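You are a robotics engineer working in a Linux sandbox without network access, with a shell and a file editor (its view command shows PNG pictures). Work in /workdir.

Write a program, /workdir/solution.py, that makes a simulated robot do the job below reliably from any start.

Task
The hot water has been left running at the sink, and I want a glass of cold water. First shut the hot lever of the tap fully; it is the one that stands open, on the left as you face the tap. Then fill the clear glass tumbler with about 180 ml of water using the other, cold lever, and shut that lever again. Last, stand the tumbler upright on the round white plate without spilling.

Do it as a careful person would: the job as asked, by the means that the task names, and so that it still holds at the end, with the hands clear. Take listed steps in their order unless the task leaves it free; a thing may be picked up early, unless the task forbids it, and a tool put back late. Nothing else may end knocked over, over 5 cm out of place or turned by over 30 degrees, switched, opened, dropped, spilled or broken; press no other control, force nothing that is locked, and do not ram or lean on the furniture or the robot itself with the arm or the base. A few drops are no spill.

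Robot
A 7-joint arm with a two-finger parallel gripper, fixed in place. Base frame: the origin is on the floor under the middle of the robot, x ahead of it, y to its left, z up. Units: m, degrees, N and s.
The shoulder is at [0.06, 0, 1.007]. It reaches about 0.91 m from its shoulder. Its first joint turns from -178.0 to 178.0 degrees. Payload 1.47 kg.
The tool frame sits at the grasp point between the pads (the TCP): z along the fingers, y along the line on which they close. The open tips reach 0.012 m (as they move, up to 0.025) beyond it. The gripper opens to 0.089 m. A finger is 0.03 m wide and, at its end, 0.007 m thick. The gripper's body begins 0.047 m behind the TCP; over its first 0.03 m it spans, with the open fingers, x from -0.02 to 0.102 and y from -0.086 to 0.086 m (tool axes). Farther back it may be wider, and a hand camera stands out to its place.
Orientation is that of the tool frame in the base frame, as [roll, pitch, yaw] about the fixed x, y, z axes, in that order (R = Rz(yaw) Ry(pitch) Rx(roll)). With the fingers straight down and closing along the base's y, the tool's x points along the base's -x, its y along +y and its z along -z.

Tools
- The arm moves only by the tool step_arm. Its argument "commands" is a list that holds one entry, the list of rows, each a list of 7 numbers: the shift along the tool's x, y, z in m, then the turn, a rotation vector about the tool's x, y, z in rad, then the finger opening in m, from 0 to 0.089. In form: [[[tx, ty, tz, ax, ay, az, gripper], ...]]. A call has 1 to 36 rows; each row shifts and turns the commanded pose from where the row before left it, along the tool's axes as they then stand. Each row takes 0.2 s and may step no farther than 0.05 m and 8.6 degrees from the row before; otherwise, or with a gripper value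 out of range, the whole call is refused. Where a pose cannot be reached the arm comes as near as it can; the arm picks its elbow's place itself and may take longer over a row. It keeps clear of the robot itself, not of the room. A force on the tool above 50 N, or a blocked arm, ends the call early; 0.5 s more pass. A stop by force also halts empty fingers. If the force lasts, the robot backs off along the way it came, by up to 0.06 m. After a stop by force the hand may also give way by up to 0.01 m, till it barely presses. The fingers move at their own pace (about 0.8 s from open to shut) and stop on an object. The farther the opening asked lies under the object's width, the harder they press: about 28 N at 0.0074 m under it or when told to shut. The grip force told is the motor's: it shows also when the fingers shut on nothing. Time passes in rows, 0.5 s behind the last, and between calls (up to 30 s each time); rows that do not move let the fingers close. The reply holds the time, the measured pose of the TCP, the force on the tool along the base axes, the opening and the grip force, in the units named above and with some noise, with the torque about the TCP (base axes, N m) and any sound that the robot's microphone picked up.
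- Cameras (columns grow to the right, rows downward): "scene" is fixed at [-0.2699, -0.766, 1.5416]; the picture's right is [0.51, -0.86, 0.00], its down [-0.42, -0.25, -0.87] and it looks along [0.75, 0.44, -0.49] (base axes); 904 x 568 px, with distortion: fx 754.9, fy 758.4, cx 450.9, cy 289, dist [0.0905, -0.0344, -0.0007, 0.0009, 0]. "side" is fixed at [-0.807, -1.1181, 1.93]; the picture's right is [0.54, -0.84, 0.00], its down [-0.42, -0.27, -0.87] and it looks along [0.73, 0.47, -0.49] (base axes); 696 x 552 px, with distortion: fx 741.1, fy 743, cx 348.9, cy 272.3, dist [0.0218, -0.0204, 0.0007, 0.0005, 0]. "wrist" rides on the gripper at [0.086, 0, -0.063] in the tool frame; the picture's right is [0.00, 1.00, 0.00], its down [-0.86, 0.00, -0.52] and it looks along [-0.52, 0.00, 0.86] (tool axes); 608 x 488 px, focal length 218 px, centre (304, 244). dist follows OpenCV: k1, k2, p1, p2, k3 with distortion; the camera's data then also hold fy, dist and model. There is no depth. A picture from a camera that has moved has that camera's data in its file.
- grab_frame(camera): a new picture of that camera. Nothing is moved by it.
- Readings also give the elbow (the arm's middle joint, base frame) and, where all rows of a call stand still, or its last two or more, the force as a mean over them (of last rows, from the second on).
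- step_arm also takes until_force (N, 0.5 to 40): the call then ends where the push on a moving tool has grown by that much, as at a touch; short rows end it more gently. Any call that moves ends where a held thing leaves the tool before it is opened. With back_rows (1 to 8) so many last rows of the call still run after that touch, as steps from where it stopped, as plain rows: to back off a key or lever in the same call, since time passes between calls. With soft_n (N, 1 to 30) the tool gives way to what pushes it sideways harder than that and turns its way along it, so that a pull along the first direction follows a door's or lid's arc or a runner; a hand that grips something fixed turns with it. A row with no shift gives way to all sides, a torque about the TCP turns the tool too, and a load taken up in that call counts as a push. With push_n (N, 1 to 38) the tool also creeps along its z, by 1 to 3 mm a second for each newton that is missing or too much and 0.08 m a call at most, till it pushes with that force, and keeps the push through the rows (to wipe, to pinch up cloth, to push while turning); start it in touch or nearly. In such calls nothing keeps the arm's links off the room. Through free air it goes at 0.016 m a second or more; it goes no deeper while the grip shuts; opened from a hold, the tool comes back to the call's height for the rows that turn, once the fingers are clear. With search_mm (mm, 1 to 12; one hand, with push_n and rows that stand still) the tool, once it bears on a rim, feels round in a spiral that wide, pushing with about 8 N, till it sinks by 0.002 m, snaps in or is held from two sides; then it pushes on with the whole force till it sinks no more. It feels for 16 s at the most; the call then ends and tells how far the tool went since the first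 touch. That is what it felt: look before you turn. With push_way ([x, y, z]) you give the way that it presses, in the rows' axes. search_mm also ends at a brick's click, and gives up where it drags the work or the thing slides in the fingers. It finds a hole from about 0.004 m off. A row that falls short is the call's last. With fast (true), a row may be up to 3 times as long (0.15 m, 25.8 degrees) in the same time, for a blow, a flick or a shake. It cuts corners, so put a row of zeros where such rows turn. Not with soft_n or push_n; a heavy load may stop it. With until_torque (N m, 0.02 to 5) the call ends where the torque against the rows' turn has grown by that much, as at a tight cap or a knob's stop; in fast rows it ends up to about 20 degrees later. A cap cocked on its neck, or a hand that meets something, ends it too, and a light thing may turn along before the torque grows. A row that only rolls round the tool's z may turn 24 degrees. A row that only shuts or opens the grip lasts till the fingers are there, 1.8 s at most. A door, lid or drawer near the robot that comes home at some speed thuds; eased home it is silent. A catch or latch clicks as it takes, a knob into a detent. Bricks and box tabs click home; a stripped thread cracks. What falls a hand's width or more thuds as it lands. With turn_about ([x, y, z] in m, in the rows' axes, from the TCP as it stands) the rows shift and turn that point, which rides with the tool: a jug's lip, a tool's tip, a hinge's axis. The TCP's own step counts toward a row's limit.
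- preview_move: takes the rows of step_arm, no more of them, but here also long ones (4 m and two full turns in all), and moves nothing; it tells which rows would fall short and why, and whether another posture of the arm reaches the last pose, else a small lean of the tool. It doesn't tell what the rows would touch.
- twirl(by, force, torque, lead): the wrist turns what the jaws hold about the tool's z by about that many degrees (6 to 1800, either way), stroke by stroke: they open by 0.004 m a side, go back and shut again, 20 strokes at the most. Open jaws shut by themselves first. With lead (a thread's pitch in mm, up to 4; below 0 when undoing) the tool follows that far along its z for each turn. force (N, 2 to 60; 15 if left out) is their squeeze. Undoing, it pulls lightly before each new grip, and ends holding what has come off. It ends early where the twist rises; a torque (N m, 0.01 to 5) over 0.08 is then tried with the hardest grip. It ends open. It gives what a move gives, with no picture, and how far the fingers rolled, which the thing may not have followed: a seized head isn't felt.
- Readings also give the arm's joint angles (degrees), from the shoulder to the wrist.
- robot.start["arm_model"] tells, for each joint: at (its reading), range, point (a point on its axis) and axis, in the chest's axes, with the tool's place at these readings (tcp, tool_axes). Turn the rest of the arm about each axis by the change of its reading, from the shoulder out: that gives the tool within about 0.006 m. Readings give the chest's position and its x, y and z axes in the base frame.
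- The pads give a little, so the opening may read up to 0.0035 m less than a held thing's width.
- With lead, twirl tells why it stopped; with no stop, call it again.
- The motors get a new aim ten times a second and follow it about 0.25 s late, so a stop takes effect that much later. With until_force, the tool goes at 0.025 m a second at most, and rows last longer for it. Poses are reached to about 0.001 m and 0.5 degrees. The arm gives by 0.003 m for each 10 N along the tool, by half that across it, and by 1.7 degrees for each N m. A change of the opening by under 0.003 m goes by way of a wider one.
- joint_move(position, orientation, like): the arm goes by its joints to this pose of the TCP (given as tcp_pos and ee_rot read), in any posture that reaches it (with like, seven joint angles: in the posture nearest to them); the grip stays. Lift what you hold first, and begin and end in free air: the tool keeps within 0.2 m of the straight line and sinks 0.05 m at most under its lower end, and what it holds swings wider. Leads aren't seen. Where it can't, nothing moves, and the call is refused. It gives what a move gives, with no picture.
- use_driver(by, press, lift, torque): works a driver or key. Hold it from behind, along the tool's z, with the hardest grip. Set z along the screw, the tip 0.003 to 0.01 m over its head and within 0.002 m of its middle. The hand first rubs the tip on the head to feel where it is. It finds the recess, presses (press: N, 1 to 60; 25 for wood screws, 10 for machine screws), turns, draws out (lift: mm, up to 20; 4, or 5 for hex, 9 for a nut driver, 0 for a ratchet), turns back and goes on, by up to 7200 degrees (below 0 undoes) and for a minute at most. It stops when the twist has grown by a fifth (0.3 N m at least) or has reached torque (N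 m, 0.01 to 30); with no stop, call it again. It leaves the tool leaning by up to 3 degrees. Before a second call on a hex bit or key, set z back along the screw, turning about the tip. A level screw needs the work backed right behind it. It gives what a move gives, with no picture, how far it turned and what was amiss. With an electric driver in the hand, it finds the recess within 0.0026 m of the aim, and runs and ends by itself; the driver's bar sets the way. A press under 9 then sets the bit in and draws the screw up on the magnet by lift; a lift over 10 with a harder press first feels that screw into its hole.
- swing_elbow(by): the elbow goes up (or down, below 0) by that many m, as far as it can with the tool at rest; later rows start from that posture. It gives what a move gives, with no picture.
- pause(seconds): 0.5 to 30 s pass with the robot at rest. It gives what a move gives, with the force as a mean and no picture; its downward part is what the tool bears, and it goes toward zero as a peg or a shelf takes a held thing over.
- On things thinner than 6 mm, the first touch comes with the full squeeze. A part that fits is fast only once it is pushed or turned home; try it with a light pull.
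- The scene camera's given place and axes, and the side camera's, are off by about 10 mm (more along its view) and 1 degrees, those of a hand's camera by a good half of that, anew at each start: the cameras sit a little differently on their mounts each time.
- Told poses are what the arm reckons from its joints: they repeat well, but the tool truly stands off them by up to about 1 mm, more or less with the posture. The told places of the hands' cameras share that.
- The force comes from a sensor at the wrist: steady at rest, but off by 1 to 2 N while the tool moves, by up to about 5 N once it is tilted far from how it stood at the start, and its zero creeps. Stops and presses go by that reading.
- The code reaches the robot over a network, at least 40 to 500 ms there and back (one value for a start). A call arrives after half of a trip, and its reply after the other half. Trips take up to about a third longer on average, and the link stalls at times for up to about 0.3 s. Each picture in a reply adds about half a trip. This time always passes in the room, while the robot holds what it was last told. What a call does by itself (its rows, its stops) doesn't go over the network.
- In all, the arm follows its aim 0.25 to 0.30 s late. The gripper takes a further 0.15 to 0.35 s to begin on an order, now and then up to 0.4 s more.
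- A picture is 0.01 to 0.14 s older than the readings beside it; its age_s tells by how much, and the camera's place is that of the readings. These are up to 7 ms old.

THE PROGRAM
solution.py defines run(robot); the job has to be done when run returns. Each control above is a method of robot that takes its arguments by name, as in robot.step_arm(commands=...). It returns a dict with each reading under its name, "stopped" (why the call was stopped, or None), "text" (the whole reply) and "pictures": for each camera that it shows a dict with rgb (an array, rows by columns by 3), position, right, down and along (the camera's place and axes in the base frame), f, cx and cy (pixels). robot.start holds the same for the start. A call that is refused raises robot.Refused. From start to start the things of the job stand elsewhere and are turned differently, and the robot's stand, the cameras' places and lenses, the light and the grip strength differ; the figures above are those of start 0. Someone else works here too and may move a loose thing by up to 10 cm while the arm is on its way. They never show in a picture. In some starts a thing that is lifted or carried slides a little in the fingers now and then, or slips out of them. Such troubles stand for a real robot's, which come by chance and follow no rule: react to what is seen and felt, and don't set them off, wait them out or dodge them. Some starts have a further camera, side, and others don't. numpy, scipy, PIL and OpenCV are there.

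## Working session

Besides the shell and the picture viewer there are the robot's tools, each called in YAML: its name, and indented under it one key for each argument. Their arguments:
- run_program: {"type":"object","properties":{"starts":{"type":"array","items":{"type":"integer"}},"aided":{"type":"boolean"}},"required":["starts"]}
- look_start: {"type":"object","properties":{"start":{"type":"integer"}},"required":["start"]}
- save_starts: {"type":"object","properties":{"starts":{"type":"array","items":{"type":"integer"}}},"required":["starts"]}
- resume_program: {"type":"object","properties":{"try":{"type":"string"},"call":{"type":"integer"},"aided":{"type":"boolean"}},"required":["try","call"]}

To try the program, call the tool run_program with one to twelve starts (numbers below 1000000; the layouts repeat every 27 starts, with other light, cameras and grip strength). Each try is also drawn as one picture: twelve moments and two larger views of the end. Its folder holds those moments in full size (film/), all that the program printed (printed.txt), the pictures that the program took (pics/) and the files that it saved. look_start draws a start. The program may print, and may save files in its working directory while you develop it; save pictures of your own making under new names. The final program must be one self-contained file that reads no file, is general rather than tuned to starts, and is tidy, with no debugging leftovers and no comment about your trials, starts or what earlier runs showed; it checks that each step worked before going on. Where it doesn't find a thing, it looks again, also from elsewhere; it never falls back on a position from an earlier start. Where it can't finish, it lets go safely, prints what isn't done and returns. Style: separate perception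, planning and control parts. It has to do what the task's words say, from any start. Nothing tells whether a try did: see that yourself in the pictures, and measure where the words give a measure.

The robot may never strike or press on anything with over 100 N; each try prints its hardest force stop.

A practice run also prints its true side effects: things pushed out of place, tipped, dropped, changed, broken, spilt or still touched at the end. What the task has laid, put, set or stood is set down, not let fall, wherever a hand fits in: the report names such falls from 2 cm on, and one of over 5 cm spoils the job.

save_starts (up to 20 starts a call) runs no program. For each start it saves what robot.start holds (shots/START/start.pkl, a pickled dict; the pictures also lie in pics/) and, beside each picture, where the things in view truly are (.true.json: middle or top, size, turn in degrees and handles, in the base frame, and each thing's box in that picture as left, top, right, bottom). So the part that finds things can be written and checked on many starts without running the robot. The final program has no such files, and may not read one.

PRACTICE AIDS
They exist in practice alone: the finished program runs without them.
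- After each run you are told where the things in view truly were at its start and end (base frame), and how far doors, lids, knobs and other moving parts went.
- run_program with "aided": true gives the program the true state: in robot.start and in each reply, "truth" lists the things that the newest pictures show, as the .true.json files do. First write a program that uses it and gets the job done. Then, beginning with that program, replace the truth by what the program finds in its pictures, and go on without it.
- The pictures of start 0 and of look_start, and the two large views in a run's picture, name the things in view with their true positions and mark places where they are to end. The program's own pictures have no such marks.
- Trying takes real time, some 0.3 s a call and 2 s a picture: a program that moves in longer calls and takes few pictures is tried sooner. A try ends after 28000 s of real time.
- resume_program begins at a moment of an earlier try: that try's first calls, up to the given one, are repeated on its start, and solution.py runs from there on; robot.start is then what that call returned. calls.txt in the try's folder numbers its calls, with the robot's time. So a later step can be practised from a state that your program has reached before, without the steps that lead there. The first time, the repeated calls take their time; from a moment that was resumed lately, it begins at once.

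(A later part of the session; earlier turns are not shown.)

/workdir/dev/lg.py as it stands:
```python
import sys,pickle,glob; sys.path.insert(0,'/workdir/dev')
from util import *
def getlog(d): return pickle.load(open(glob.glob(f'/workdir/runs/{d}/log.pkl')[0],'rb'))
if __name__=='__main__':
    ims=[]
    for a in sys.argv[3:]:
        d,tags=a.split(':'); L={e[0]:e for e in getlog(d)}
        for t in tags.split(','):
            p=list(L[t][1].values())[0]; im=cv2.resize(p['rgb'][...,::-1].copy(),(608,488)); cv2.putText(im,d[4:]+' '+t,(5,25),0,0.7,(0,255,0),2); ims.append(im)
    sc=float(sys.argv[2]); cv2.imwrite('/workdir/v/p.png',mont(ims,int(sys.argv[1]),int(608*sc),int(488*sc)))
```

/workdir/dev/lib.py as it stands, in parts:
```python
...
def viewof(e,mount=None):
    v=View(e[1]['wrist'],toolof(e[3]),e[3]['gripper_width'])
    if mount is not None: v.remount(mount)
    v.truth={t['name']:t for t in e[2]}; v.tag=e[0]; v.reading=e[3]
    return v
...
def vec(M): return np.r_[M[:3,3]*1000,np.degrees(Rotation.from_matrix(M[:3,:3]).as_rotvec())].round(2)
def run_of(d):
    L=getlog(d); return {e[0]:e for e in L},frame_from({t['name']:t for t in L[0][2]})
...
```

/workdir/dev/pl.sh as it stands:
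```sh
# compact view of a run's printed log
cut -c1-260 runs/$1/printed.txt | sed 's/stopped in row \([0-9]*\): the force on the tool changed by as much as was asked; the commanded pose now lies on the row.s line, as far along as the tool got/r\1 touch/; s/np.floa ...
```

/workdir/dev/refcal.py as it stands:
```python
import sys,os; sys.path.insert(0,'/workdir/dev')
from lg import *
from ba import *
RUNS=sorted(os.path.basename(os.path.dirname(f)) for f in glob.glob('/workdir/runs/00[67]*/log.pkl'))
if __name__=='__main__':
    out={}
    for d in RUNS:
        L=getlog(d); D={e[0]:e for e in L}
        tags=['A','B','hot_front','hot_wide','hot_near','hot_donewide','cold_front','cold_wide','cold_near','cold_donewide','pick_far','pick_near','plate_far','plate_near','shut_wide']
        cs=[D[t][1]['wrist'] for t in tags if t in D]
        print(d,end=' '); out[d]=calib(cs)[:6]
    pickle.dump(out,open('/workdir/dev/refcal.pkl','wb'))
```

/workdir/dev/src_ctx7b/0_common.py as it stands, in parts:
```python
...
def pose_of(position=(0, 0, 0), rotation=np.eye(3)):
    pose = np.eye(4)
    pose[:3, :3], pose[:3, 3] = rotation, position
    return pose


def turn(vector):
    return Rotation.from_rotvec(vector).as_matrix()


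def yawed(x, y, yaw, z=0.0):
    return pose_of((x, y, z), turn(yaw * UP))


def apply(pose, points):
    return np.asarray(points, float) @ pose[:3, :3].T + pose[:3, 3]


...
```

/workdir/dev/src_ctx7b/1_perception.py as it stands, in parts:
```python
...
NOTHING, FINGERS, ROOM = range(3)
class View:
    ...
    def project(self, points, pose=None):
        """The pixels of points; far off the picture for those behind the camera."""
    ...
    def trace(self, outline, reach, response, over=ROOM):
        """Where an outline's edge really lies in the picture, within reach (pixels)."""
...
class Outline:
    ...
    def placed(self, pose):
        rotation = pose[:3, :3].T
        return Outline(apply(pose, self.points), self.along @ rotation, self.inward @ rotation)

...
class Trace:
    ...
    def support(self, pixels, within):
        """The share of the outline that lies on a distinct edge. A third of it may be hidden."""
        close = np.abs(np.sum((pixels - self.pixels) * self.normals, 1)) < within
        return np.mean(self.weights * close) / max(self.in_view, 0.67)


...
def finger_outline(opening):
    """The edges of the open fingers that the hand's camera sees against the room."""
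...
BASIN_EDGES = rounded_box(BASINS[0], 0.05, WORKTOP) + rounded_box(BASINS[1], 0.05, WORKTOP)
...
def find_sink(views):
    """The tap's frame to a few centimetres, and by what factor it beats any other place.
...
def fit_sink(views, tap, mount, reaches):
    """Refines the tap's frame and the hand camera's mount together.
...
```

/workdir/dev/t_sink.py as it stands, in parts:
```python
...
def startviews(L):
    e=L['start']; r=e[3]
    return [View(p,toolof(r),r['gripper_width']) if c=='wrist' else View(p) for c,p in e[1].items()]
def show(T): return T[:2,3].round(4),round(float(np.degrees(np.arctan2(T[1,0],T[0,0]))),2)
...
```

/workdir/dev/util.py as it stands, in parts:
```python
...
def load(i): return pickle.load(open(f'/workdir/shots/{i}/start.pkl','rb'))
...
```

```bash
cd /workdir && cat src/4_job* ; cat dev/t_sink.py dev/lib.py dev/wrap.py
```

```text
# ======================================================================================
# Control: the job
# ======================================================================================

WANTED_ML, CLOSE_ENOUGH_ML = 180.0, 6.0
GENTLE_STREAM = 22.0        # degrees of the cold lever
PAST_SHUT = -12.0           # a shutting stroke aims here and ends at the lever's stop
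LEVER_ROW = 2.2             # degrees in a row, so that the lever meets its stop gently
SHUT_WITHIN = 8.0           # degrees, as a lever may look that has been felt at its stop
FIRST_DIP = 3.0             # seconds in the stream, to learn how fast the water comes
DIP_TRANSIT = 0.8           # seconds of water that the way into the stream and out of it gives
STILLING = 2.0              # seconds for the water to come to rest before its level is read
ROWS_TO_A_LEG = 12          # the glass is looked at after so many rows of a carry
SLID, MOST_SAG = 0.005, 0.030                   # of the glass, down between the fingers
LEVEL_WITHIN, CENTRED_WITHIN = 0.0045, 0.025    # of the glass's foot in the plate


class Job:
    """The steps of the job. Each checks its result, and raises Trouble if it cannot get it."""

    def __init__(self, robot):
        self.robot, self.arm = robot, Arm(robot)
        self.kinematics = Kinematics(robot.start)
        self.views = [View(picture, self.arm.measured(), self.arm.width()) if camera == "wrist"
                      else View(picture) for camera, picture in robot.start["pictures"].items()]
        self.mount = np.eye(4)
        self.room = self.planner = None
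        self.holding = self.running = False
        self.felt_stop = {HOT: False, COLD: False}
        self.sag = self.volume = self.seconds_in_stream = 0.0

    # ---------------------------------------------------------------- getting about

    def jump(self, route):
        """Goes to a route's first pose by the joints. Tells whether that went as planned."""
        arm = self.arm
        return all(arm.jump(pose, posture) and np.abs(arm.joints() - posture).max() < SAME_POSTURE
                   for pose, posture in self.planner.hops(arm.joints(), route))

    def reach(self, options, mind_glass, dearest):
        """Goes to the first pose of the option that suits best. Gives its route, or None.

        A jump can be refused or end in another posture; then the routes are weighed anew.
        """
        arm, planner = self.arm, self.planner
        for jumps_left in (4, 3, 2, 1, 0):
            joints = arm.joints()
            routes = planner.straight_routes(joints, options, mind_glass)[:1]
            if jumps_left:
                routes += planner.jump_routes(joints, options, mind_glass)[:8]
            for route in best_first(routes, dearest):
                if route.posture is None:
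                    arm.go(route.poses[0])
                    return route
                if self.jump(route):
                    return route
                if np.abs(arm.joints() - joints).max() > 1:
                    break
            else:
                break
        return None

    def get_clear(self):
        self.arm.go(free_pose(self.room, self.arm.command))

    def travel(self, options, mind_glass=True):
        """Like reach, but it gets clear first, and makes a detour where there is no fair way."""
        self.get_clear()
        detours = (None, GATES[HOT], OVER_COUNTER, GATES[COLD])
        for dearest, detour in product((FAIR_COST, np.inf), detours):
            if detour is None or self.reach(lookout_options(self.room, detour), True, dearest):
                route = self.reach(options, mind_glass, dearest)
                if route:
                    return route
        raise Trouble("the arm finds no way there")

    def look(self):
        """A picture from the hand. Each one is used to keep track of the plate."""
        self.arm.rest()
        picture = self.robot.grab_frame(camera="wrist")["pictures"]["wrist"]
        view = View(picture, self.arm.measured(), self.arm.width())
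        view.remount(self.mount)
        room = self.room
        if room and room.plate is not None:
            plate = find_plate(view, room, room.plate)
            room.plate = room.plate if plate is None else plate
        return view

    def look_from(self, place):
        self.arm.go(self.travel(lookout_options(self.room, place)).poses[1])
        return self.look()

    # ---------------------------------------------------------------- finding things

    def search_sink(self, views):
        """The tap's frame, roughly. While it is in doubt the hand turns to look elsewhere."""
        roll = -np.sign(self.arm.joints()[-1]) * np.radians(55)
        axis = self.kinematics.tool[:3, :3].T @ self.kinematics.axes[-1]
        for _ in range(4):
            tap, lead = find_sink(views)
            if lead > 1.12:
                return tap
            self.arm.go(self.arm.command @ pose_of(rotation=turn(roll * axis)))
            views.append(self.look())
        raise Trouble("the sink is nowhere to be seen")

    def calibrate(self, views, reaches):
        """Fits the tap's frame and the camera's mount. Tells whether the fit is good."""
        views = [view for view in views if view.tool is not None]
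        tap, mount, support = fit_sink(views, self.room.tap, self.mount, reaches)
        if support > 0.5:
            self.room.tap, self.mount = tap, mount
        return support > 0.5

    def search(self, find, name):
        """Looks for a loose thing from one place after another."""
        for place in (BEFORE_TAP[HOT], OVER_COUNTER, BESIDE_TAP[HOT], BEFORE_TAP[COLD]):
            found = find(self.look_from(place), self.room)
            if found is not None:
                return found
        raise Trouble(f"{name} is nowhere to be seen standing on the counter")

    def read_lever(self, side):
        for place in (BESIDE_TAP[-side], BEFORE_TAP[-side]):
            angle = find_lever(self.look_from(place), self.room, side)
            if angle is not None:
                return angle
        raise Trouble("the lever cannot be made out")

    # ---------------------------------------------------------------- the levers

    def turn_lever(self, side, end):
        """Takes a lever by its handle, turns it to that angle or to its stop, and lets go."""
        arm, room = self.arm, self.room
        start = room.levers[side]
        route = self.travel(lever_options(room, side, start, end))
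        _, wide, near, on_handle = route.poses[:4]
        arm.opening = ROUND_LEVER
        arm.go(wide, near)
        room.levers[side], self.felt_stop[side] = None, False
        if arm.move(on_handle, until_force=6):
            arm.grip(SHUT, soft_n=3)
            arm.command = arm.measured()
            if self.grips_lever():
                along_axis = room.tap[:3, 1]
                aside = (arm.command - on_handle)[:3, 3] @ along_axis * along_axis
                rows = int(abs(end - start) / LEVER_ROW) + 1
                stroke = lever_stroke(room, side, start, end, route.choice, rows + 1)
                arm.follow([shifted(pose, aside) for pose in stroke[1:]], until_force=20)
                self.felt_stop[side] = end < 0 and (self.press_home() or start < SHUT_WITHIN)
            arm.grip(ROUND_LEVER)
        arm.rest()
        arm.go(*lever_standoffs(room, side, arm.command)[::-1])

    def grips_lever(self):
        return ROD_RADII[0] < self.arm.width() < 3 * ROD_RADII[1]

    def press_home(self):
        """Pushes the held lever until it gives no farther. Tells whether it got there."""
        arm, onward = self.arm, self.room.tap[:3, 0]
        for _ in range(4):
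            if not self.grips_lever():
                break
            before = arm.measured()
            arm.move(shifted(arm.command, 0.008 * onward), speed=0.01, until_force=16)
            if (arm.measured() - before)[:3, 3] @ onward < 0.0005:
                return True
        return False

    def set_lever(self, side, end, will_do):
        """Turns a lever until a picture shows it at an angle that will do."""
        levers = self.room.levers
        for turns_left in (3, 2, 1, 0):
            if levers[side] is None:
                levers[side] = self.read_lever(side)
            if will_do(levers[side]):
                return
            if turns_left:
                self.turn_lever(side, end)
        raise Trouble(f"the lever stays at {levers[side]:.0f} degrees")

    def shut_lever(self, side):
        self.set_lever(side, PAST_SHUT, lambda angle: self.felt_stop[side] and angle < SHUT_WITHIN)

    # ---------------------------------------------------------------- the glass

    def close_in(self, heading):
        """Brings the open fingers round the glass, looking as they come.

        Tells whether that worked; it does not if the glass has been moved meanwhile.
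        """
        arm, room = self.arm, self.room
        arm.opening = OPEN
        for stage, leeway in ((1, 0.02), (2, 0.008)):
            arm.go(glass_standoffs(glass_pose(room, room.glass, heading))[stage])
            expected, room.glass = room.glass, find_glass(self.look(), room, room.glass)
            if room.glass is None or np.linalg.norm(room.glass - expected) > leeway:
                return False
        if not arm.move(glass_pose(room, room.glass, heading), until_force=4):
            return False
        glass = find_held_glass(self.look())
        lip = room.glass + RIM_HEIGHT * UP
        return glass is not None and np.linalg.norm(apply(glass, RIM_HEIGHT * UP) - lip) < 0.008

    def grips_glass(self):
        return self.arm.width() > ON_GLASS + 0.008

    def take_glass(self, onward):
        """Grips the glass from the side and lifts it. Gives the choice among the onward ways."""
        arm, room = self.arm, self.room
        for _ in range(5):
            if room.glass is None:
                room.glass = self.search(find_glass, "the glass")
            options = pick_options(room, self.kinematics.shoulder, onward)
            heading, choice = self.travel(options, mind_glass=False).choice
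            if self.close_in(heading):
                arm.grip(ON_GLASS)
                if self.grips_glass():
                    self.holding = True
                    arm.move(lifted(arm.command), speed=0.04)
                    return choice
            self.withdraw()
        raise Trouble("the glass cannot be gripped")

    def withdraw(self):
        """Opens the fingers and takes them straight up, clear of wherever the glass may be."""
        arm = self.arm
        self.holding = False
        if arm.opening != OPEN:
            arm.grip(OPEN)
        rise = WORKTOP + GLASS_HEIGHT + 0.055 - arm.command[2, 3]
        arm.go(shifted(arm.command, max(rise, 0) * UP), speed=0.08)

    def check_hold(self):
        """Feels and looks how the glass hangs. Gives the view, and the glass's pose if it shows."""
        view = self.look()
        if not self.grips_glass():
            self.room.glass = None
            self.withdraw()
            return view, None
        glass = find_held_glass(view)
        self.sag = MOST_SAG if glass is None else held_foot(view.tool)[2] - glass[2, 3]
        return view, glass

    def slack(self):
        """How much higher the hand has to be for a glass that has slid."""
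        return self.sag if self.sag > SLID else 0.0

    def bring(self, ways):
        """Carries the glass to the first pose of one of the ways, and gives that way.

        It takes the glass first, and anew where it has slid and can be stood down nearby.
        """
        arm, room, shoulder = self.arm, self.room, self.kinematics.shoulder
        choice, bumps = None, 0
        for _ in range(40):
            if not self.holding:
                choice, bumps = self.take_glass(ways(room, shoulder)), 0
            self.check_hold()
            if not self.holding:
                continue
            if bumps > 4:
                raise Trouble("something is in the way of the glass")
            options = ways(room, shoulder)
            choice = self.planner.keep_or_choose(arm.joints(), options, choice)
            way, foot = options[choice], held_foot(arm.command)
            refuge = free_spot(room, foot, 0.08, 0.005) if self.slack() else None
            goal = way[0] if refuge is None else shifted(arm.command, refuge - foot)
            poses = carry_poses(room, arm.command, goal, self.slack() + min(bumps, 2) * CARRY_LIFT)
            there = gap(poses[0], poses[-1])[0] < 0.005
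            if there and refuge is not None:
                self.lower(refuge)
                self.let_go()
                continue
            if gap(arm.command, poses[0])[0] > 0.002:
                arm.move(poses[0], speed=0.04)
            if there:
                return way
            bumps += not arm.follow(poses[1:ROWS_TO_A_LEG + 1], until_force=2.5)
        raise Trouble("the glass does not get there")

    def lower(self, foot):
        """Lowers the glass onto that point by feel. Gives how much too early it touched."""
        arm = self.arm
        down = shifted(arm.command, foot - held_foot(arm.command))
        if arm.move(shifted(down, (min(self.sag, 0) - 0.01) * UP), speed=0.012, until_force=3):
            raise Trouble("there is nothing under the glass to stand it on")
        return (arm.measured() - down)[2, 3] - self.sag

    def let_go(self):
        """Releases the standing glass and takes the hand back and up."""
        arm = self.arm
        self.room.glass = self.room.ground(held_foot(arm.command))
        arm.grip(OPEN)
        self.holding = False
        arm.rest()
        _, far, near = glass_standoffs(arm.command)
        arm.go(near, speed=0.06)
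        arm.go(far)

    def see_it_stand(self):
        self.room.glass = find_glass(self.look(), self.room, self.room.glass)
        if self.room.glass is None:
            self.room.glass = self.search(find_glass, "the glass")

    def park(self):
        """Stands the held glass on the counter."""
        self.lower(held_foot(self.bring(parking_options)[1]))
        self.let_go()
        self.see_it_stand()

    def dip(self, ready, under, seconds):
        """Holds the glass in the stream for about that long."""
        arm = self.arm
        ready, under = (shifted(pose, self.slack() * UP) for pose in (ready, under))
        rows = int(np.clip(round((seconds - DIP_TRANSIT) / ROW_TIME), 0, MOST_ROWS - 11))
        self.seconds_in_stream += DIP_TRANSIT + rows * ROW_TIME
        way_in, way_out = glide(arm.command, [under], 0.1), glide(under, [ready], 0.1)
        if not arm.follow(way_in + [under] * rows + way_out):
            arm.go(ready)
        arm.rest(STILLING)

    def filled(self):
        return self.volume > WANTED_ML - CLOSE_ENOUGH_ML

    def fill(self):
        """Dips the glass in the stream, reading the level each time, till it holds enough.

        Where the level does not show, it is reckoned from the flow so far.
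        """
        way = self.bring(stream_options)
        for _ in range(10):
            if self.filled():
                return
            if not self.volume and self.seconds_in_stream > 2.5 * FIRST_DIP:
                raise Trouble("no water shows in the glass")
            flow = self.volume / max(self.seconds_in_stream, DIP_TRANSIT)
            missing = WANTED_ML - self.volume
            portion = missing if missing < 60 else missing - 30
            self.dip(*way, portion / flow if flow else FIRST_DIP)
            view, glass = self.check_hold()
            if not self.holding:
                self.volume = self.seconds_in_stream = 0.0
                raise Trouble("the glass has slipped out of the fingers")
            level = None if glass is None else water_volume(view, glass)
            self.volume = level or flow * self.seconds_in_stream
        raise Trouble(f"the glass holds only {self.volume:.0f} ml")

    # ---------------------------------------------------------------- the steps

    def survey(self):
        """Finds the sink, the spout, the levers, the plate and the glass."""
        views = self.views
        self.room = room = Room(self.search_sink(views))
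        self.planner = Planner(self.kinematics, room)
        for place in (BEFORE_TAP[HOT], OVER_COUNTER, BEFORE_TAP[COLD]):
            views.append(self.look_from(place))
            room.tap = find_sink(views)[0]
            if self.calibrate(views, (12, 8, 5, 3)):
                break
        else:
            raise Trouble("the sink does not look as expected")
        for place in (BESIDE_TAP[HOT], BEFORE_TAP[COLD], BESIDE_TAP[COLD]):
            views.append(self.look_from(place))
        swivel = find_swivel(views[-4:], room) if self.calibrate(views, (5, 3, 2)) else None
        if swivel is None:
            raise Trouble("the tap does not look as expected")
        overview, left, _, right = views[-4:]
        room.swivel = swivel
        room.levers = {HOT: find_lever(right, room, HOT), COLD: find_lever(left, room, COLD)}
        room.plate = find_plate(overview, room)
        room.glass = room.home = find_glass(overview, room)

    def shut_hot(self):
        self.shut_lever(HOT)

    def draw_water(self):
        room = self.room
        if room.plate is None:
            room.plate = self.search(find_plate, "the plate")
        if room.home is None:
            room.glass = room.home = self.search(find_glass, "the glass")
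        if not self.filled():
            self.running = True
            self.set_lever(COLD, GENTLE_STREAM, lambda angle: abs(angle - GENTLE_STREAM) < 7)
            self.fill()
        self.turn_off()
        print(f"The glass holds about {self.volume:.0f} ml.")

    def turn_off(self):
        """Frees the hand, and shuts the cold lever if it has been opened."""
        if self.holding:
            self.park()
        if self.running:
            self.shut_lever(COLD)
            self.running = False

    def serve(self):
        room = self.room
        for _ in range(4):
            if abs(self.lower(held_foot(self.bring(plate_options)[1]))) > LEVEL_WITHIN:
                self.park()                         # it met the rim, or the bare counter
                room.plate = self.search(find_plate, "the plate")
                continue
            self.let_go()
            self.see_it_stand()
            if room.from_plate(room.glass) + PLATE_RADIUS < CENTRED_WITHIN:
                self.get_clear()
                return
        raise Trouble("the glass does not come to stand in the middle of the plate")

    def make_safe(self):
        """Puts the glass down, turns the water off and takes the hand away, as far as it can."""
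        self.attempt(self.turn_off)
        if self.holding:
            print("The glass is still in the hand.")
        elif self.room:
            self.attempt(self.get_clear)
        if self.running:
            print("The cold water may still be running.")

    def attempt(self, step):
        """Runs a step, and once more if it fails. Tells whether it worked."""
        for _ in range(2):
            try:
                step()
                return True
            except (Trouble, self.robot.Refused) as trouble:
                print(f"Trouble: {trouble}.")
        return False


def run(robot):
    job = Job(robot)
    steps = [("find the things", job.survey),
             ("shut the hot lever", job.shut_hot),
             ("draw the cold water", job.draw_water),
             ("stand the glass on the plate", job.serve)]
    for number, (_, step) in enumerate(steps):
        if not job.attempt(step):
            job.make_safe()
            print("Not done:", "; ".join(name for name, _ in steps[number:]))
            return
    print("Done.")
from lib import *
def startviews(L):
    e=L['start']; r=e[3]
    return [View(p,toolof(r),r['gripper_width']) if c=='wrist' else View(p) for c,p in e[1].items()]
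def show(T): return T[:2,3].round(4),round(float(np.degrees(np.arctan2(T[1,0],T[0,0]))),2)
if __name__=='__main__':
    L,tap=run_of('018_start239'); print('true',show(tap))
    V=[v for v in startviews(L) if v.tool is not None]+[viewof(L[f'{i}_survey']) for i in (1,2,3,4)]
    t0=yawed(.826,-.084,0)
    for rs in ((12,),(12,8),(12,8,5),(12,8,5,3)):
        T,M,s=fit_sink(V[:2],t0,np.eye(4),rs); print(rs,show(T),vec(M),round(s,2))
    T,M,s=fit_sink(V[1:2],t0,np.eye(4),(12,8,5,3)); print('only 1',show(T),vec(M),round(s,2))
    T,M,s=fit_sink(V,t0,np.eye(4),(12,8,5,3)); print('all',show(T),vec(M),round(s,2))
    T,M,s=fit_sink(V,tap,np.eye(4),(12,8,5,3)); print('all from true',show(T),vec(M),round(s,2))
    T,M,s=fit_sink(V,tap,np.eye(4),(20,20,12,12,8,5,3)); print('all from true, wide',show(T),vec(M),round(s,2))
    ims=[]
    for v in V[:2]:
        v.remount(np.eye(4)); im=draw(v,v.project(apply(t0,(BASIN_EDGES+RIM_EDGE).points)),2,(0,0,255)); im=draw(v,v.project(apply(tap,(BASIN_EDGES+RIM_EDGE).points)),2,(0,255,0),im)
        im=draw(v,v.project(apply(v.tool,finger_outline(v.opening).points)),2,(0,255,255),im); ims.append(im)
    cv2.imwrite('/workdir/v/p.png',mont(ims,2,1000,803))
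import sys; sys.path.insert(0,'/workdir/dev')
from refcal import getlog,RUNS,load,truth,frame_from,mont,pickle,glob
for f in ('0_common','1_perception','2_planning'): exec(open(f'/workdir/src/{f}.py').read())
np.set_printoptions(precision=4,suppress=True,linewidth=200)
CAL=pickle.load(open('/workdir/dev/refcal.pkl','rb'))
def toolof(r): return pose_of(r['tcp_pos'],Rotation.from_euler('xyz',r['ee_rot'],degrees=True).as_matrix())
def viewof(e,mount=None):
    v=View(e[1]['wrist'],toolof(e[3]),e[3]['gripper_width'])
    if mount is not None: v.remount(mount)
    v.truth={t['name']:t for t in e[2]}; v.tag=e[0]; v.reading=e[3]
    return v
def refmount(d): x=CAL[d]; return pose_of(x[:3],turn(x[3:6]))
def vec(M): return np.r_[M[:3,3]*1000,np.degrees(Rotation.from_matrix(M[:3,:3]).as_rotvec())].round(2)
def run_of(d):
    L=getlog(d); return {e[0]:e for e in L},frame_from({t['name']:t for t in L[0][2]})
def draw(v,pts,scale=2,col=(0,255,0),im=None):
    if im is None: im=cv2.resize(v.lens['rgb'][...,::-1].copy(),None,fx=scale,fy=scale,interpolation=cv2.INTER_CUBIC)
    for p in pts: cv2.circle(im,tuple(np.round((p+.5)*scale-.5).astype(int).tolist()),1,col,-1)
    return im
def plot(series,xr,yr,size=(600,300),title='',dots=False):
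    im=np.full((size[1],size[0],3),255,np.uint8); cols=[(0,0,0),(200,0,0),(0,150,0),(0,0,220),(200,0,200),(0,150,200),(150,150,0),(120,120,120)]
    f=lambda x,y: np.stack([(np.asarray(x)-xr[0])/(xr[1]-xr[0])*size[0],size[1]-(np.asarray(y)-yr[0])/(yr[1]-yr[0])*size[1]],-1).astype(np.int32)
    cv2.polylines(im,[f(xr,[0,0])],False,(200,200,200))
    for i,(x,y) in enumerate(series):
        if dots:
            for p in f(x,y): cv2.circle(im,tuple(p.tolist()),2,cols[i%8],-1)
        else: cv2.polylines(im,[f(x,y)],False,cols[i%8],1,cv2.LINE_AA)
    cv2.putText(im,title,(5,15),0,.5,(0,0,0)); cv2.rectangle(im,(0,0),(size[0]-1,size[1]-1),(0,0,0)); return im
def nominal(tool):
    a=level_ahead(tool); return pose_of(tool[:3,3]+GRASP_SHORT*a-GRASP_HEIGHT*UP)

# ---- development wrapper
import pickle, sys, time, traceback
np.set_printoptions(precision=4, suppress=True, linewidth=200)
_run = run
class _Logged:
    def __init__(s, robot):
        s.r = robot; s.start = robot.start; s.Refused = robot.Refused; s.last = robot.start; s.T = {}
        s.log = [('start', robot.start['pictures'], robot.start.get('truth', []), robot.start, None)]; s.note(robot.start)
    def note(s, r):
        for t in r.get('truth', []): s.T[t['name']] = t
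    def __getattr__(s, n):
        def f(**k):
            try: r = getattr(s.r, n)(**k)
            except s.Refused as e: print('   refused', n, e); raise
            s.note(r)
            if n == 'grab_frame':
                fr = sys._getframe(2); names = []
                while fr and len(names) < 2:
                    if fr.f_code.co_name not in ('look_from', '<lambda>', '<listcomp>', '<dictcomp>'): names.append(fr.f_code.co_name)
                    fr = fr.f_back
                tag = f'{len(s.log)}_{names[0]}'; job = sys._getframe(1).f_locals.get('self')
                s.log.append((tag, r['pictures'], r.get('truth', []), {a: b for a, b in s.last.items() if a != 'pictures'}, job and (job.mount, job.room and dict(vars(job.room)))))
                print(tag, s.last['time_s'], np.round(s.last['joint angles']).astype(int), [(t['name'][:4], t.get('now', t.get('centre')), t.get('tilt')) for t in r.get('truth', []) if t['name'] in ('hot tap', 'cold tap', 'tumbler')])
            elif 'tcp_pos' in r:
                s.last = r
                if r.get('stopped'): print('    stopped', r['time_s'], r['stopped'], r['ft_force'], np.round(r['joint angles']).astype(int))
            return r
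        return f
def _spy(owner, name, show):
    get = (lambda: owner[name]) if isinstance(owner, dict) else (lambda: getattr(owner, name))
    inner = get()
    def f(*a, **k):
        r = inner(*a, **k); print('   ', name, show(r, *a)); return r
    if isinstance(owner, dict): owner[name] = f
    else: setattr(owner, name, f)
_G = globals()
_spy(_G, 'find_sink', lambda r, *a: (r[0][:2, 3], round(float(np.degrees(np.arctan2(r[0][1, 0], r[0][0, 0]))), 1), round(float(r[1]), 2)))
_spy(_G, 'fit_sink', lambda r, *a: (r[0][:2, 3], round(float(np.degrees(np.arctan2(r[0][1, 0], r[0][0, 0]))), 2), r[1][:3, 3], round(float(r[2]), 2)))
for _n in ('find_swivel', 'find_lever', 'find_glass', 'find_plate', 'water_volume'): _spy(_G, _n, lambda r, *a: r)
_spy(Job, 'reach', lambda r, j, *a: r and (r.choice, round(float(r.cost), 2), r.posture is not None))
_spy(Job, 'check_hold', lambda r, j: (round(float(j.sag), 4), j.arm.width(), r[1] is not None and round(float(np.degrees(np.arccos(min(r[1][2, 2], 1)))), 1)))
_spy(Job, 'lower', lambda r, *a: round(float(r), 4))
_spy(Job, 'dip', lambda r, j, a, b, s: round(float(s), 2))
_spy(Job, 'press_home', lambda r, j: (j.room.local(j.arm.measured()[:3, 3]), j.arm.width()))
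_spy(Arm, 'jump', lambda r, arm, p, q: (r, np.round(q).astype(int), np.round(arm.joints()).astype(int)))
def run(robot):
    global _L
    _L = L = _Logged(robot); t0 = time.process_time()
    try: _run(L)
    finally:
        print('cpu', time.process_time() - t0, 'time', L.last['time_s']); pickle.dump(L.log, open('log.pkl', 'wb'))
```

```bash
cd /workdir/dev && cat refcal.py | head -40; cat > t_sink2.py <<'E'
from t_sink import *
import sys,os,time
runs=sorted(os.path.basename(d) for d in glob.glob('/workdir/runs/01[1-8]_*') if os.path.exists(d+'/log.pkl'))
for d in runs:
    try: L,tap=run_of(d)
    except Exception as e: print(d,'ERR',e); continue
    print(d,[k for k in L][:7])
E
python3 t_sink2.py; cd ..; sh dev/pl.sh 018_start228 | head -40
```

```text
import sys,os; sys.path.insert(0,'/workdir/dev')
from lg import *
from ba import *
RUNS=sorted(os.path.basename(os.path.dirname(f)) for f in glob.glob('/workdir/runs/00[67]*/log.pkl'))
if __name__=='__main__':
    out={}
    for d in RUNS:
        L=getlog(d); D={e[0]:e for e in L}
        tags=['A','B','hot_front','hot_wide','hot_near','hot_donewide','cold_front','cold_wide','cold_near','cold_donewide','pick_far','pick_near','plate_far','plate_near','shut_wide']
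        cs=[D[t][1]['wrist'] for t in tags if t in D]
        print(d,end=' '); out[d]=calib(cs)[:6]
    pickle.dump(out,open('/workdir/dev/refcal.pkl','wb'))
011_start43 ['start', '1_survey', '2_survey', '3_survey', '4_survey', '5_read_lever', '6_read_lever']
011_start45 ['start', '1_survey', '2_survey', '3_survey', '4_survey', '5_read_lever', '6_read_lever']
013_start107 ['start', '1_search_sink', '2_survey', '3_survey', '4_survey', '5_survey', '6_read_lever']
013_start2 ['start', '1_survey', '2_survey', '3_survey', '4_survey', '5_read_lever', '6_read_lever']
014_start108 ['start', '1_survey', '2_survey', '3_survey', '4_survey', '5_read_lever', '6_read_lever']
014_start112 ['start', '1_survey', '2_survey', '3_survey', '4_survey', '5_read_lever', '6_read_lever']
014_start116 ['start', '1_survey', '2_survey', '3_survey', '4_survey', '5_read_lever', '6_read_lever']
014_start118 ['start', '1_survey', '2_survey', '3_survey', '4_survey', '5_read_lever', '6_read_lever']
015_start217 ['start', '1_survey', '2_survey', '3_survey', '4_survey', '5_read_lever', '6_read_lever']
015_start219 ['start', '1_survey', '2_survey', '3_survey', '4_survey', '5_read_lever', '6_read_lever']
015_start221 ['start', '1_survey', '2_survey', '3_survey', '4_survey', '5_read_lever', '6_read_lever']
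015_start222 ['start', '1_survey', '2_survey', '3_survey', '4_survey', '5_read_lever', '6_read_lever']
015_start223 ['start', '1_survey', '2_survey', '3_survey', '4_survey', '5_read_lever', '6_read_lever']
015_start225 ['start', '1_survey', '2_survey', '3_survey', '4_survey', '5_read_lever', '6_read_lever']
015_start227 ['start', '1_survey', '2_survey', '3_survey', '4_survey', '5_read_lever', '6_read_lever']
015_start235 ['start', '1_survey', '2_survey', '3_survey', '4_survey', '5_read_lever', '6_read_lever']
016_start221 ['start', '1_survey', '2_survey', '3_survey', '4_survey', '5_read_lever', '6_read_lever']
016_start223 ['start', '1_survey', '2_survey', '3_survey', '4_survey', '5_read_lever', '6_read_lever']
017_start223 ['start', '1_close_in', '2_close_in', '3_search', '4_close_in', '5_close_in', '6_close_in']
018_start228 ['start', '1_survey', '2_survey', '3_survey', '4_survey', '5_read_lever', '6_read_lever']
018_start229 ['start', '1_survey', '2_survey', '3_survey', '4_survey', '5_read_lever', '6_read_lever']
018_start230 ['start', '1_survey', '2_survey', '3_survey', '4_survey', '5_read_lever', '6_read_lever']
018_start231 ['start', '1_survey', '2_survey', '3_survey', '4_survey', '5_read_lever', '6_read_lever']
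018_start233 ['start', '1_survey', '2_survey', '3_survey', '4_survey', '5_read_lever', '6_read_lever']
018_start236 ['start', '1_survey', '2_survey', '3_survey', '4_survey', '5_read_lever', '6_read_lever']
018_start237 ['start', '1_survey', '2_survey', '3_survey', '4_survey', '5_read_lever', '6_read_lever']
018_start238 ['start', '1_survey', '2_survey', '3_survey', '4_survey', '5_read_lever', '6_read_lever']
018_start239 ['start', '1_survey', '2_survey', '3_survey', '4_survey', '5_read_lever', '6_read_lever']
018_start240 ['start', '1_survey', '2_survey', '3_survey', '4_survey', '5_read_lever', '6_read_lever']
018_start241 ['start', '1_survey', '2_survey', '3_survey', '4_survey', '5_read_lever', '6_read_lever']
018_start250 ['start', '1_survey', '2_survey', '3_survey', '4_survey', '5_read_lever', '6_read_lever']
 find_sink (([ 0.838, -0.09 ]), 0.0, 1.43)
 jump (True, ([-98, 6, 98, 104, -8, 96, 89]), ([-96, 7, 97, 104, -9, 96, 90]))
 jump (True, ([-106, 50, 152, 120, -45, 72, 36]), ([-104, 51, 151, 120, -47, 73, 37]))
 reach ((0.02, 8), 1.06, True)
1_survey 7.0 [-104 51 151 120 -47 74 37] 
 find_sink (([ 0.838, -0.048]), 0.0, 1.54)
 fit_sink (([ 0.8371, -0.0355]), 0.6, ([-0.0052, -0.0005, 0.0178]), 0.92)
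 reach ((0.02, 8), 0.73, False)
2_survey 14.9 [-99 10 136 117 -77 49 93] 
 reach ((0.02, -8), 0.27, False)
3_survey 23.4 [-122 63 138 110 -55 79 18] 
 jump (True, ([-152, 46, 139, 114, -21, 63, -11]), ([-149, 48, 138, 113, -24, 65, -9]))
 reach ((-0.02, -8), 1.17, True)
4_survey 28.6 [-126 52 105 124 -30 19 -23] 
 fit_sink (([ 0.8369, -0.0359]), 0.33, ([-0.0044, -0.001 , 0.0181]), 0.93)
 find_swivel 0.0
 find_lever 60.5
 find_lever 1.0
 find_glass [0.4876 0.3918 0.914 ]
 reach ((20, 34, -10), 3.24, False)
 stopped 50.9 r27 touch [-1.1, 0.4, 0.3] [-134 -45 126 87 9 17 27]
 stopped 52.7 r5 touch [-2.2, 0.7, 0.5] [-134 -45 126 87 9 17 27]
 press_home (([-0.0131, 0.0711, 1.0207]), 0.0132)
 jump (True, ([-73, -30, 19, 112, 43, 74, -57]), ([-75, -31, 21, 112, 44, 75, -58]))
 reach ((0.02, 0), 1.16, True)
5_read_lever 67.0 [-63 1 25 109 70 48 -94] 
 find_lever -0.5
 reach ((20, 34, 0), 0.56, False)
 jump (True, ([-25, -7, 46, 95, 2, 75, 11]), ([-25, -7, 47, 95, 2, 75, 11]))
 reach ((0.02, -8), 1.41, True)
6_read_lever 98.6 [-59 -27 83 110 -36 44 82] 
 find_lever 24.0
 reach (((87.18380129139032), 30), 1.4, False)
7_close_in 112.6 [ 5 -4 9 128 82 66 -119] 
 find_glass [0.4902 0.3921 0.914 ]
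8_close_in 116.5 [ 7 5 11 129 88 61 -130] 
 find_glass [0.546 0.3814 0.914 ]
 reach (((82.8070302937519), 30), 1.06, False)
9_close_in 127.9 [ 5 2 8 121 82 63 -118] 
 find_glass [0.5458 0.3818 0.914 ]
```

```bash
cd /workdir/dev && cat > t_sink2.py <<'E'
from t_sink import *
import sys,os,time
runs=[r for r in sorted(os.path.basename(d) for d in glob.glob('/workdir/runs/01[1-58]_*') if os.path.exists(d+'/log.pkl'))]
def supports(V,T):
    out=[]
    for v in V:
        o=BASIN_EDGES.placed(T); tr=v.trace(o,3,darker_inside); out.append((round(tr.support(v.project(o.points),1.5),2),round(tr.in_view,2)))
    return out
def fsup(V):
    out=[]
    for v in V:
        o=finger_outline(v.opening).placed(v.tool); tr=v.trace(o,6,darker_inside,NOTHING); out.append(round(tr.support(v.project(o.points),2),2))
    return out
if __name__=='__main__':
  REF={}
  for d in runs:
    L,tap=run_of(d)
    S=startviews(L); W=[v for v in S if v.tool is not None]+[viewof(L[k]) for k in L if k.endswith('_survey')][:4]
    t=time.time(); T,M,s=fit_sink(W,tap,np.eye(4),(20,12,12,8,5,3,2)); dt=time.time()-t
    t0,lead=find_sink(S+W[1:2]) if 0 else (None,None)
    REF[d]=(T,M)
    print(d,show(np.linalg.inv(tap)@T),vec(M),round(s,2),[float(a) for a,b in supports(W,T)],[float(a) for a in fsup(W)],round(dt,1),flush=True)
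  pickle.dump(REF,open('ref_sink.pkl','wb'))
E
python3 t_sink2.py
```

```text
011_start43 (array([ 0.0011, -0.0001]), 0.13) [-4.02  3.27 -5.61  0.22 -0.24  0.48] 0.97 [0.2800000011920929, 0.94, 0.7699999809265137, 0.97, 0.550000011920929] [0.32, 0.96, 0.99, 0.82, 0.95] 0.5
011_start45 (array([0.0002, 0.0009]), 0.17) [-4.2  -5.28  5.64  0.31  0.86 -0.09] 0.98 [0.4399999976158142, 0.9200000166893005, 0.7400000095367432, 0.98, 0.5799999833106995] [0.32, 0.75, 1.0, 0.9, 1.0] 0.5
013_start107 (array([ 0.0003, -0.0004]), 0.02) [ 0.82  2.48 -0.65  0.26 -0.15  0.48] 0.95 [0.3700000047683716, 0.94, 0.7799999713897705, 0.94, 0.5600000023841858] [0.84, 0.84, 1.0, 1.0, 1.0] 0.5
013_start2 (array([0.0022, 0.0009]), 0.09) [ 1.49 -5.44 -2.41 -0.24 -0.35 -0.08] 0.98 [0.8799999952316284, 0.92, 0.81, 0.97, 0.6899999976158142] [0.55, 0.88, 1.0, 0.96, 0.94] 0.5
014_start108 (array([0.0012, 0.0002]), 0.07) [ 2.02  5.36  4.2  -0.27 -0.4   0.11] 0.95 [0.46000000834465027, 0.94, 0.82, 0.93, 0.47999998927116394] [0.62, 0.96, 1.0, 0.87, 1.0] 0.5
014_start112 (array([0.0005, 0.0006]), 0.05) [ 1.24 -6.09  4.15 -0.18  0.31  0.49] 0.97 [0.91, 0.94, 0.7900000214576721, 0.97, 0.6000000238418579] [0.39, 0.93, 1.0, 0.9, 1.0] 0.5
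014_start116 (array([ 0.0001, -0.0001]), -0.14) [-1.92  0.94 -4.77 -0.72  0.3   0.13] 0.96 [0.38999998569488525, 0.94, 0.82, 0.95, 0.5099999904632568] [0.41, 0.89, 1.0, 0.85, 1.0] 0.5
014_start118 (array([-0.    ,  0.0003]), -0.08) [ 0.91  2.66  6.53  0.19  0.05 -0.25] 0.95 [0.93, 0.8799999952316284, 0.6700000166893005, 0.95, 0.6000000238418579] [0.41, 0.83, 1.0, 0.95, 0.88] 0.5
015_start217 (array([ 0.0021, -0.0004]), 0.01) [-0.54  1.43 -6.49 -0.2  -0.35  0.33] 0.98 [0.800000011920929, 0.93, 0.81, 0.97, 0.6200000047683716] [0.12, 0.96, 1.0, 0.89, 1.0] 0.5
015_start219 (array([-0.0008, -0.001 ]), -0.12) [-1.18  9.23  3.4   0.1  -0.49  0.41] 0.97 [0.8399999737739563, 0.8700000047683716, 0.83, 0.97, 0.6399999856948853] [0.5, 0.9, 0.98, 0.92, 0.94] 0.4
015_start221 (array([0.0004, 0.0018]), 0.06) [-1.39  4.1  11.25  0.42 -0.1  -0.71] 0.94 [0.7400000095367432, 0.92, 0.6700000166893005, 0.94, 0.6000000238418579] [0.04, 0.86, 0.89, 0.87, 0.86] 0.4
015_start222 (array([0.0024, 0.0001]), -0.21) [-2.08  0.79 -5.59 -0.1   0.35  0.46] 0.9 [0.2800000011920929, 0.8799999952316284, 0.6700000166893005, 0.89, 0.5199999809265137] [0.79, 0.98, 1.0, 0.83, 0.91] 0.5
015_start223 (array([-0.    ,  0.0003]), 0.05) [ 0.37  2.32 -0.88  0.23  0.28  0.24] 0.95 [0.89, 0.92, 0.7200000286102295, 0.94, 0.550000011920929] [0.29, 0.93, 1.0, 0.88, 0.99] 0.5
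015_start225 (array([0.0016, 0.0003]), 0.15) [ 2.25  1.14 -5.98  0.42  0.15 -0.63] 0.97 [0.7099999785423279, 0.89, 0.7300000190734863, 0.95, 0.5199999809265137] [0.43, 0.86, 1.0, 0.88, 0.97] 0.5
015_start227 (array([0.    , 0.0015]), 0.1) [-1.4  -5.53  2.06 -0.12 -0.06  0.49] 0.97 [0.8399999737739563, 0.94, 0.82, 0.96, 0.6499999761581421] [0.91, 0.89, 1.0, 0.85, 0.91] 0.5
015_start235 (array([-0.0005, -0.0002]), 0.1) [ 8.28  0.47 -0.67  0.58 -0.21 -0.2 ] 0.94 [0.2800000011920929, 0.93, 0.6700000166893005, 0.93, 0.6200000047683716] [0.3, 0.71, 1.0, 0.87, 0.95] 0.5
018_start228 (array([-0.0001,  0.005 ]), 0.33) [-4.36 -0.99 18.09  0.05  0.06  0.04] 0.93 [0.93, 0.8899999856948853, 0.6299999952316284, 0.93, 0.5400000214576721] [0.02, 1.0, 1.0, 0.95, 1.0] 0.5
018_start229 (array([0.0003, 0.0004]), 0.1) [ 1.14  1.2  -1.28 -0.46  0.22 -0.38] 0.97 [0.91, 0.92, 0.7300000190734863, 0.95, 0.5600000023841858] [1.0, 0.8, 0.96, 0.94, 0.97] 0.5
018_start230 (array([-0.0015, -0.0021]), -0.1) [ -0.8   -3.55 -19.36  -0.16   0.64   0.46] 0.95 [0.7799999713897705, 0.93, 0.78, 0.94, 0.5299999713897705] [0.21, 0.89, 1.0, 0.9, 0.96] 0.5
018_start231 (array([-0.0002,  0.0001]), 0.01) [-2.54  0.13 -6.46 -0.5   0.44 -0.32] 0.98 [0.8700000047683716, 0.93, 0.8100000023841858, 0.96, 0.6100000143051147] [0.66, 0.85, 1.0, 0.88, 0.96] 0.5
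018_start233 (array([-0.0003,  0.0005]), 0.17) [-0.79  1.84 -1.04  0.39 -0.06 -0.44] 0.97 [0.93, 0.93, 0.6399999856948853, 0.95, 0.6499999761581421] [0.18, 0.7, 1.0, 0.91, 0.95] 0.4
018_start236 (array([-0.0002,  0.0005]), 0.02) [-3.9   3.13 -4.39  0.3   1.09  0.2 ] 0.97 [0.94, 0.93, 0.6200000047683716, 0.95, 0.5099999904632568] [0.29, 0.89, 1.0, 0.88, 0.97] 0.4
018_start237 (array([ 0.0001, -0.0003]), -0.09) [ 0.11 -1.25  2.63 -0.18  0.1   0.29] 0.96 [0.93, 0.95, 0.8299999833106995, 0.96, 0.6700000166893005] [0.98, 0.95, 1.0, 0.95, 1.0] 0.4
018_start238 (array([-0.0008,  0.0012]), 0.18) [ 5.94 -7.6  -1.1  -0.51  0.13 -0.46] 0.97 [0.6499999761581421, 0.92, 0.84, 0.97, 0.550000011920929] [0.68, 1.0, 0.96, 0.95, 0.82] 0.5
018_start239 (array([-0.0014,  0.0005]), 0.09) [-0.34 -6.09 -3.77  0.42 -0.23  0.29] 0.98 [0.94, 0.95, 0.86, 0.97, 0.6299999952316284] [0.7, 0.86, 0.73, 0.91, 0.91] 0.5
018_start240 (array([0.0005, 0.0003]), 0.06) [ 0.44 -2.9  -1.1  -0.08  0.65 -0.2 ] 0.96 [0.9, 0.95, 0.8100000023841858, 0.95, 0.5099999904632568] [0.54, 0.96, 1.0, 0.95, 0.99] 0.5
018_start241 (array([-0.0006,  0.001 ]), -0.09) [  8.09 -11.74   3.14  -0.49   0.78   0.51] 0.95 [0.7200000286102295, 0.96, 0.7400000095367432, 0.94, 0.6100000143051147] [0.11, 0.86, 1.0, 0.92, 0.98] 0.5
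018_start250 (array([-0.0001,  0.0018]), 0.22) [ 1.19  8.98  3.19 -0.01  0.07  0.35] 0.98 [0.68, 0.94, 0.699999988079071, 0.98, 0.5600000023841858] [0.73, 0.95, 1.0, 0.95, 0.97] 0.5
```

```bash
cd /workdir/dev && cat > t_sink3.py <<'E'
from t_sink2 import *
REF=pickle.load(open('ref_sink.pkl','rb'))
rng=np.random.default_rng(int(sys.argv[1]))
def err(T,R): 
    D=np.linalg.inv(R)@T; p=apply(D,(-.25,0,0))-(-.25,0,0); return np.linalg.norm(p)*1000
methods={
 'old':lambda W,t:fit_sink(W[:2],t,np.eye(4),(12,8,5,3)),
 'last':lambda W,t:fit_sink(W[1:2],t,np.eye(4),(12,8,5,3)),
 'last20':lambda W,t:fit_sink(W[1:2],t,np.eye(4),(20,12,8,5,3)),
 'last12x2':lambda W,t:fit_sink(W[1:2],t,np.eye(4),(12,12,8,8,5,3)),
}
res={k:[] for k in methods}
for d in runs:
    L,tap=run_of(d); RT,RM=REF[d]
    W=[v for v in startviews(L) if v.tool is not None]+[viewof(L[k]) for k in L if k.endswith('_survey')][:1]
    true=[v.told@RM for v in W]
    for k in range(4):
        M=pose_of(rng.normal(size=3)*[.005,.005,.008],turn(rng.normal(size=3)*.008))
        for v,t in zip(W,true): v.told=t@np.linalg.inv(M)
        t0=RT@yawed(*(rng.normal(size=3)*[.01,.01,.015]))
        for n,f in methods.items():
            T,MM,s=f(W,t0); res[n].append((err(T,RT),s,np.linalg.norm((MM-M)[:3,3])*1000))
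for n,r in res.items():
    r=np.array(r); bad=(r[:,0]>8)|(r[:,2]>6)
    print(n,len(r),'bad',bad.sum(),'good supp min',r[~bad,1].min().round(2),'err',np.percentile(r[~bad,0],[50,90,100]).round(1),np.percentile(r[~bad,2],[50,90,100]).round(1)); print(r[bad].round(2).tolist())
E
python3 t_sink3.py 1 & python3 t_sink3.py 2 > o2.txt; wait; cat o2.txt
```

```text
old 112 bad 10 good supp min 0.86 err [0.9 1.5 7.4] [1.  1.6 4.5]
[[29.37, 0.2, 4.9], [17.22, 0.88, 4.06], [9.43, 0.64, 4.08], [15.43, 0.76, 0.69], [17.9, 0.48, 19.62], [45.08, 0.9, 10.18], [29.77, 0.39, 20.6], [13.79, 0.87, 14.41], [13.24, 0.69, 2.76], [32.54, 0.64, 4.29]]
last 112 bad 9 good supp min 0.87 err [1.1 2.9 4.7] [0.5 1.  1.2]
[[39.54, 0.57, 0.51], [71.98, 0.38, 21.6], [1.72, 0.92, 6.11], [29.53, 0.3, 4.37], [39.52, 0.32, 5.66], [14.87, 0.94, 15.94], [15.45, 0.89, 4.32], [8.08, 0.5, 22.92], [26.93, 0.43, 18.62]]
last20 112 bad 1 good supp min 0.87 err [1.2 3.3 6.6] [0.5 1.  1.4]
[[18.33, 0.62, 27.01]]
last12x2 112 bad 4 good supp min 0.87 err [1.1 2.9 4.7] [0.6 1.  1.2]
[[39.53, 0.57, 0.51], [10.06, 0.92, 4.5], [26.34, 0.25, 4.39], [30.03, 0.46, 17.66]]
old 112 bad 9 good supp min 0.86 err [0.9 1.4 3.2] [1.  1.6 2.2]
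[[8.5, 0.93, 4.12], [17.68, 0.41, 2.17], [24.69, 0.26, 5.57], [13.94, 0.77, 4.1], [11.95, 0.89, 13.38], [28.8, 0.25, 4.31], [12.97, 0.9, 4.84], [23.77, 0.48, 3.26], [28.6, 0.77, 21.3]]
last 112 bad 10 good supp min 0.87 err [1.3 2.9 6.3] [0.5 0.9 1.3]
[[23.13, 0.94, 22.97], [30.03, 0.4, 5.97], [40.94, 0.92, 26.67], [12.53, 0.93, 3.01], [16.58, 0.26, 7.57], [53.43, 0.54, 10.56], [18.5, 0.33, 9.04], [12.82, 0.82, 4.83], [28.87, 0.37, 5.86], [8.8, 0.96, 15.32]]
last20 112 bad 3 good supp min 0.87 err [1.2 3.  4.6] [0.6 0.9 1. ]
[[14.7, 0.85, 3.67], [21.12, 0.27, 5.95], [60.05, 0.96, 12.25]]
last12x2 112 bad 7 good supp min 0.87 err [1.3 2.9 4.6] [0.6 0.9 1. ]
[[41.25, 0.28, 15.0], [43.67, 0.92, 33.24], [16.57, 0.26, 7.57], [70.86, 0.59, 12.3], [16.76, 0.32, 9.0], [24.0, 0.35, 8.12], [6.01, 0.96, 14.71]]
```

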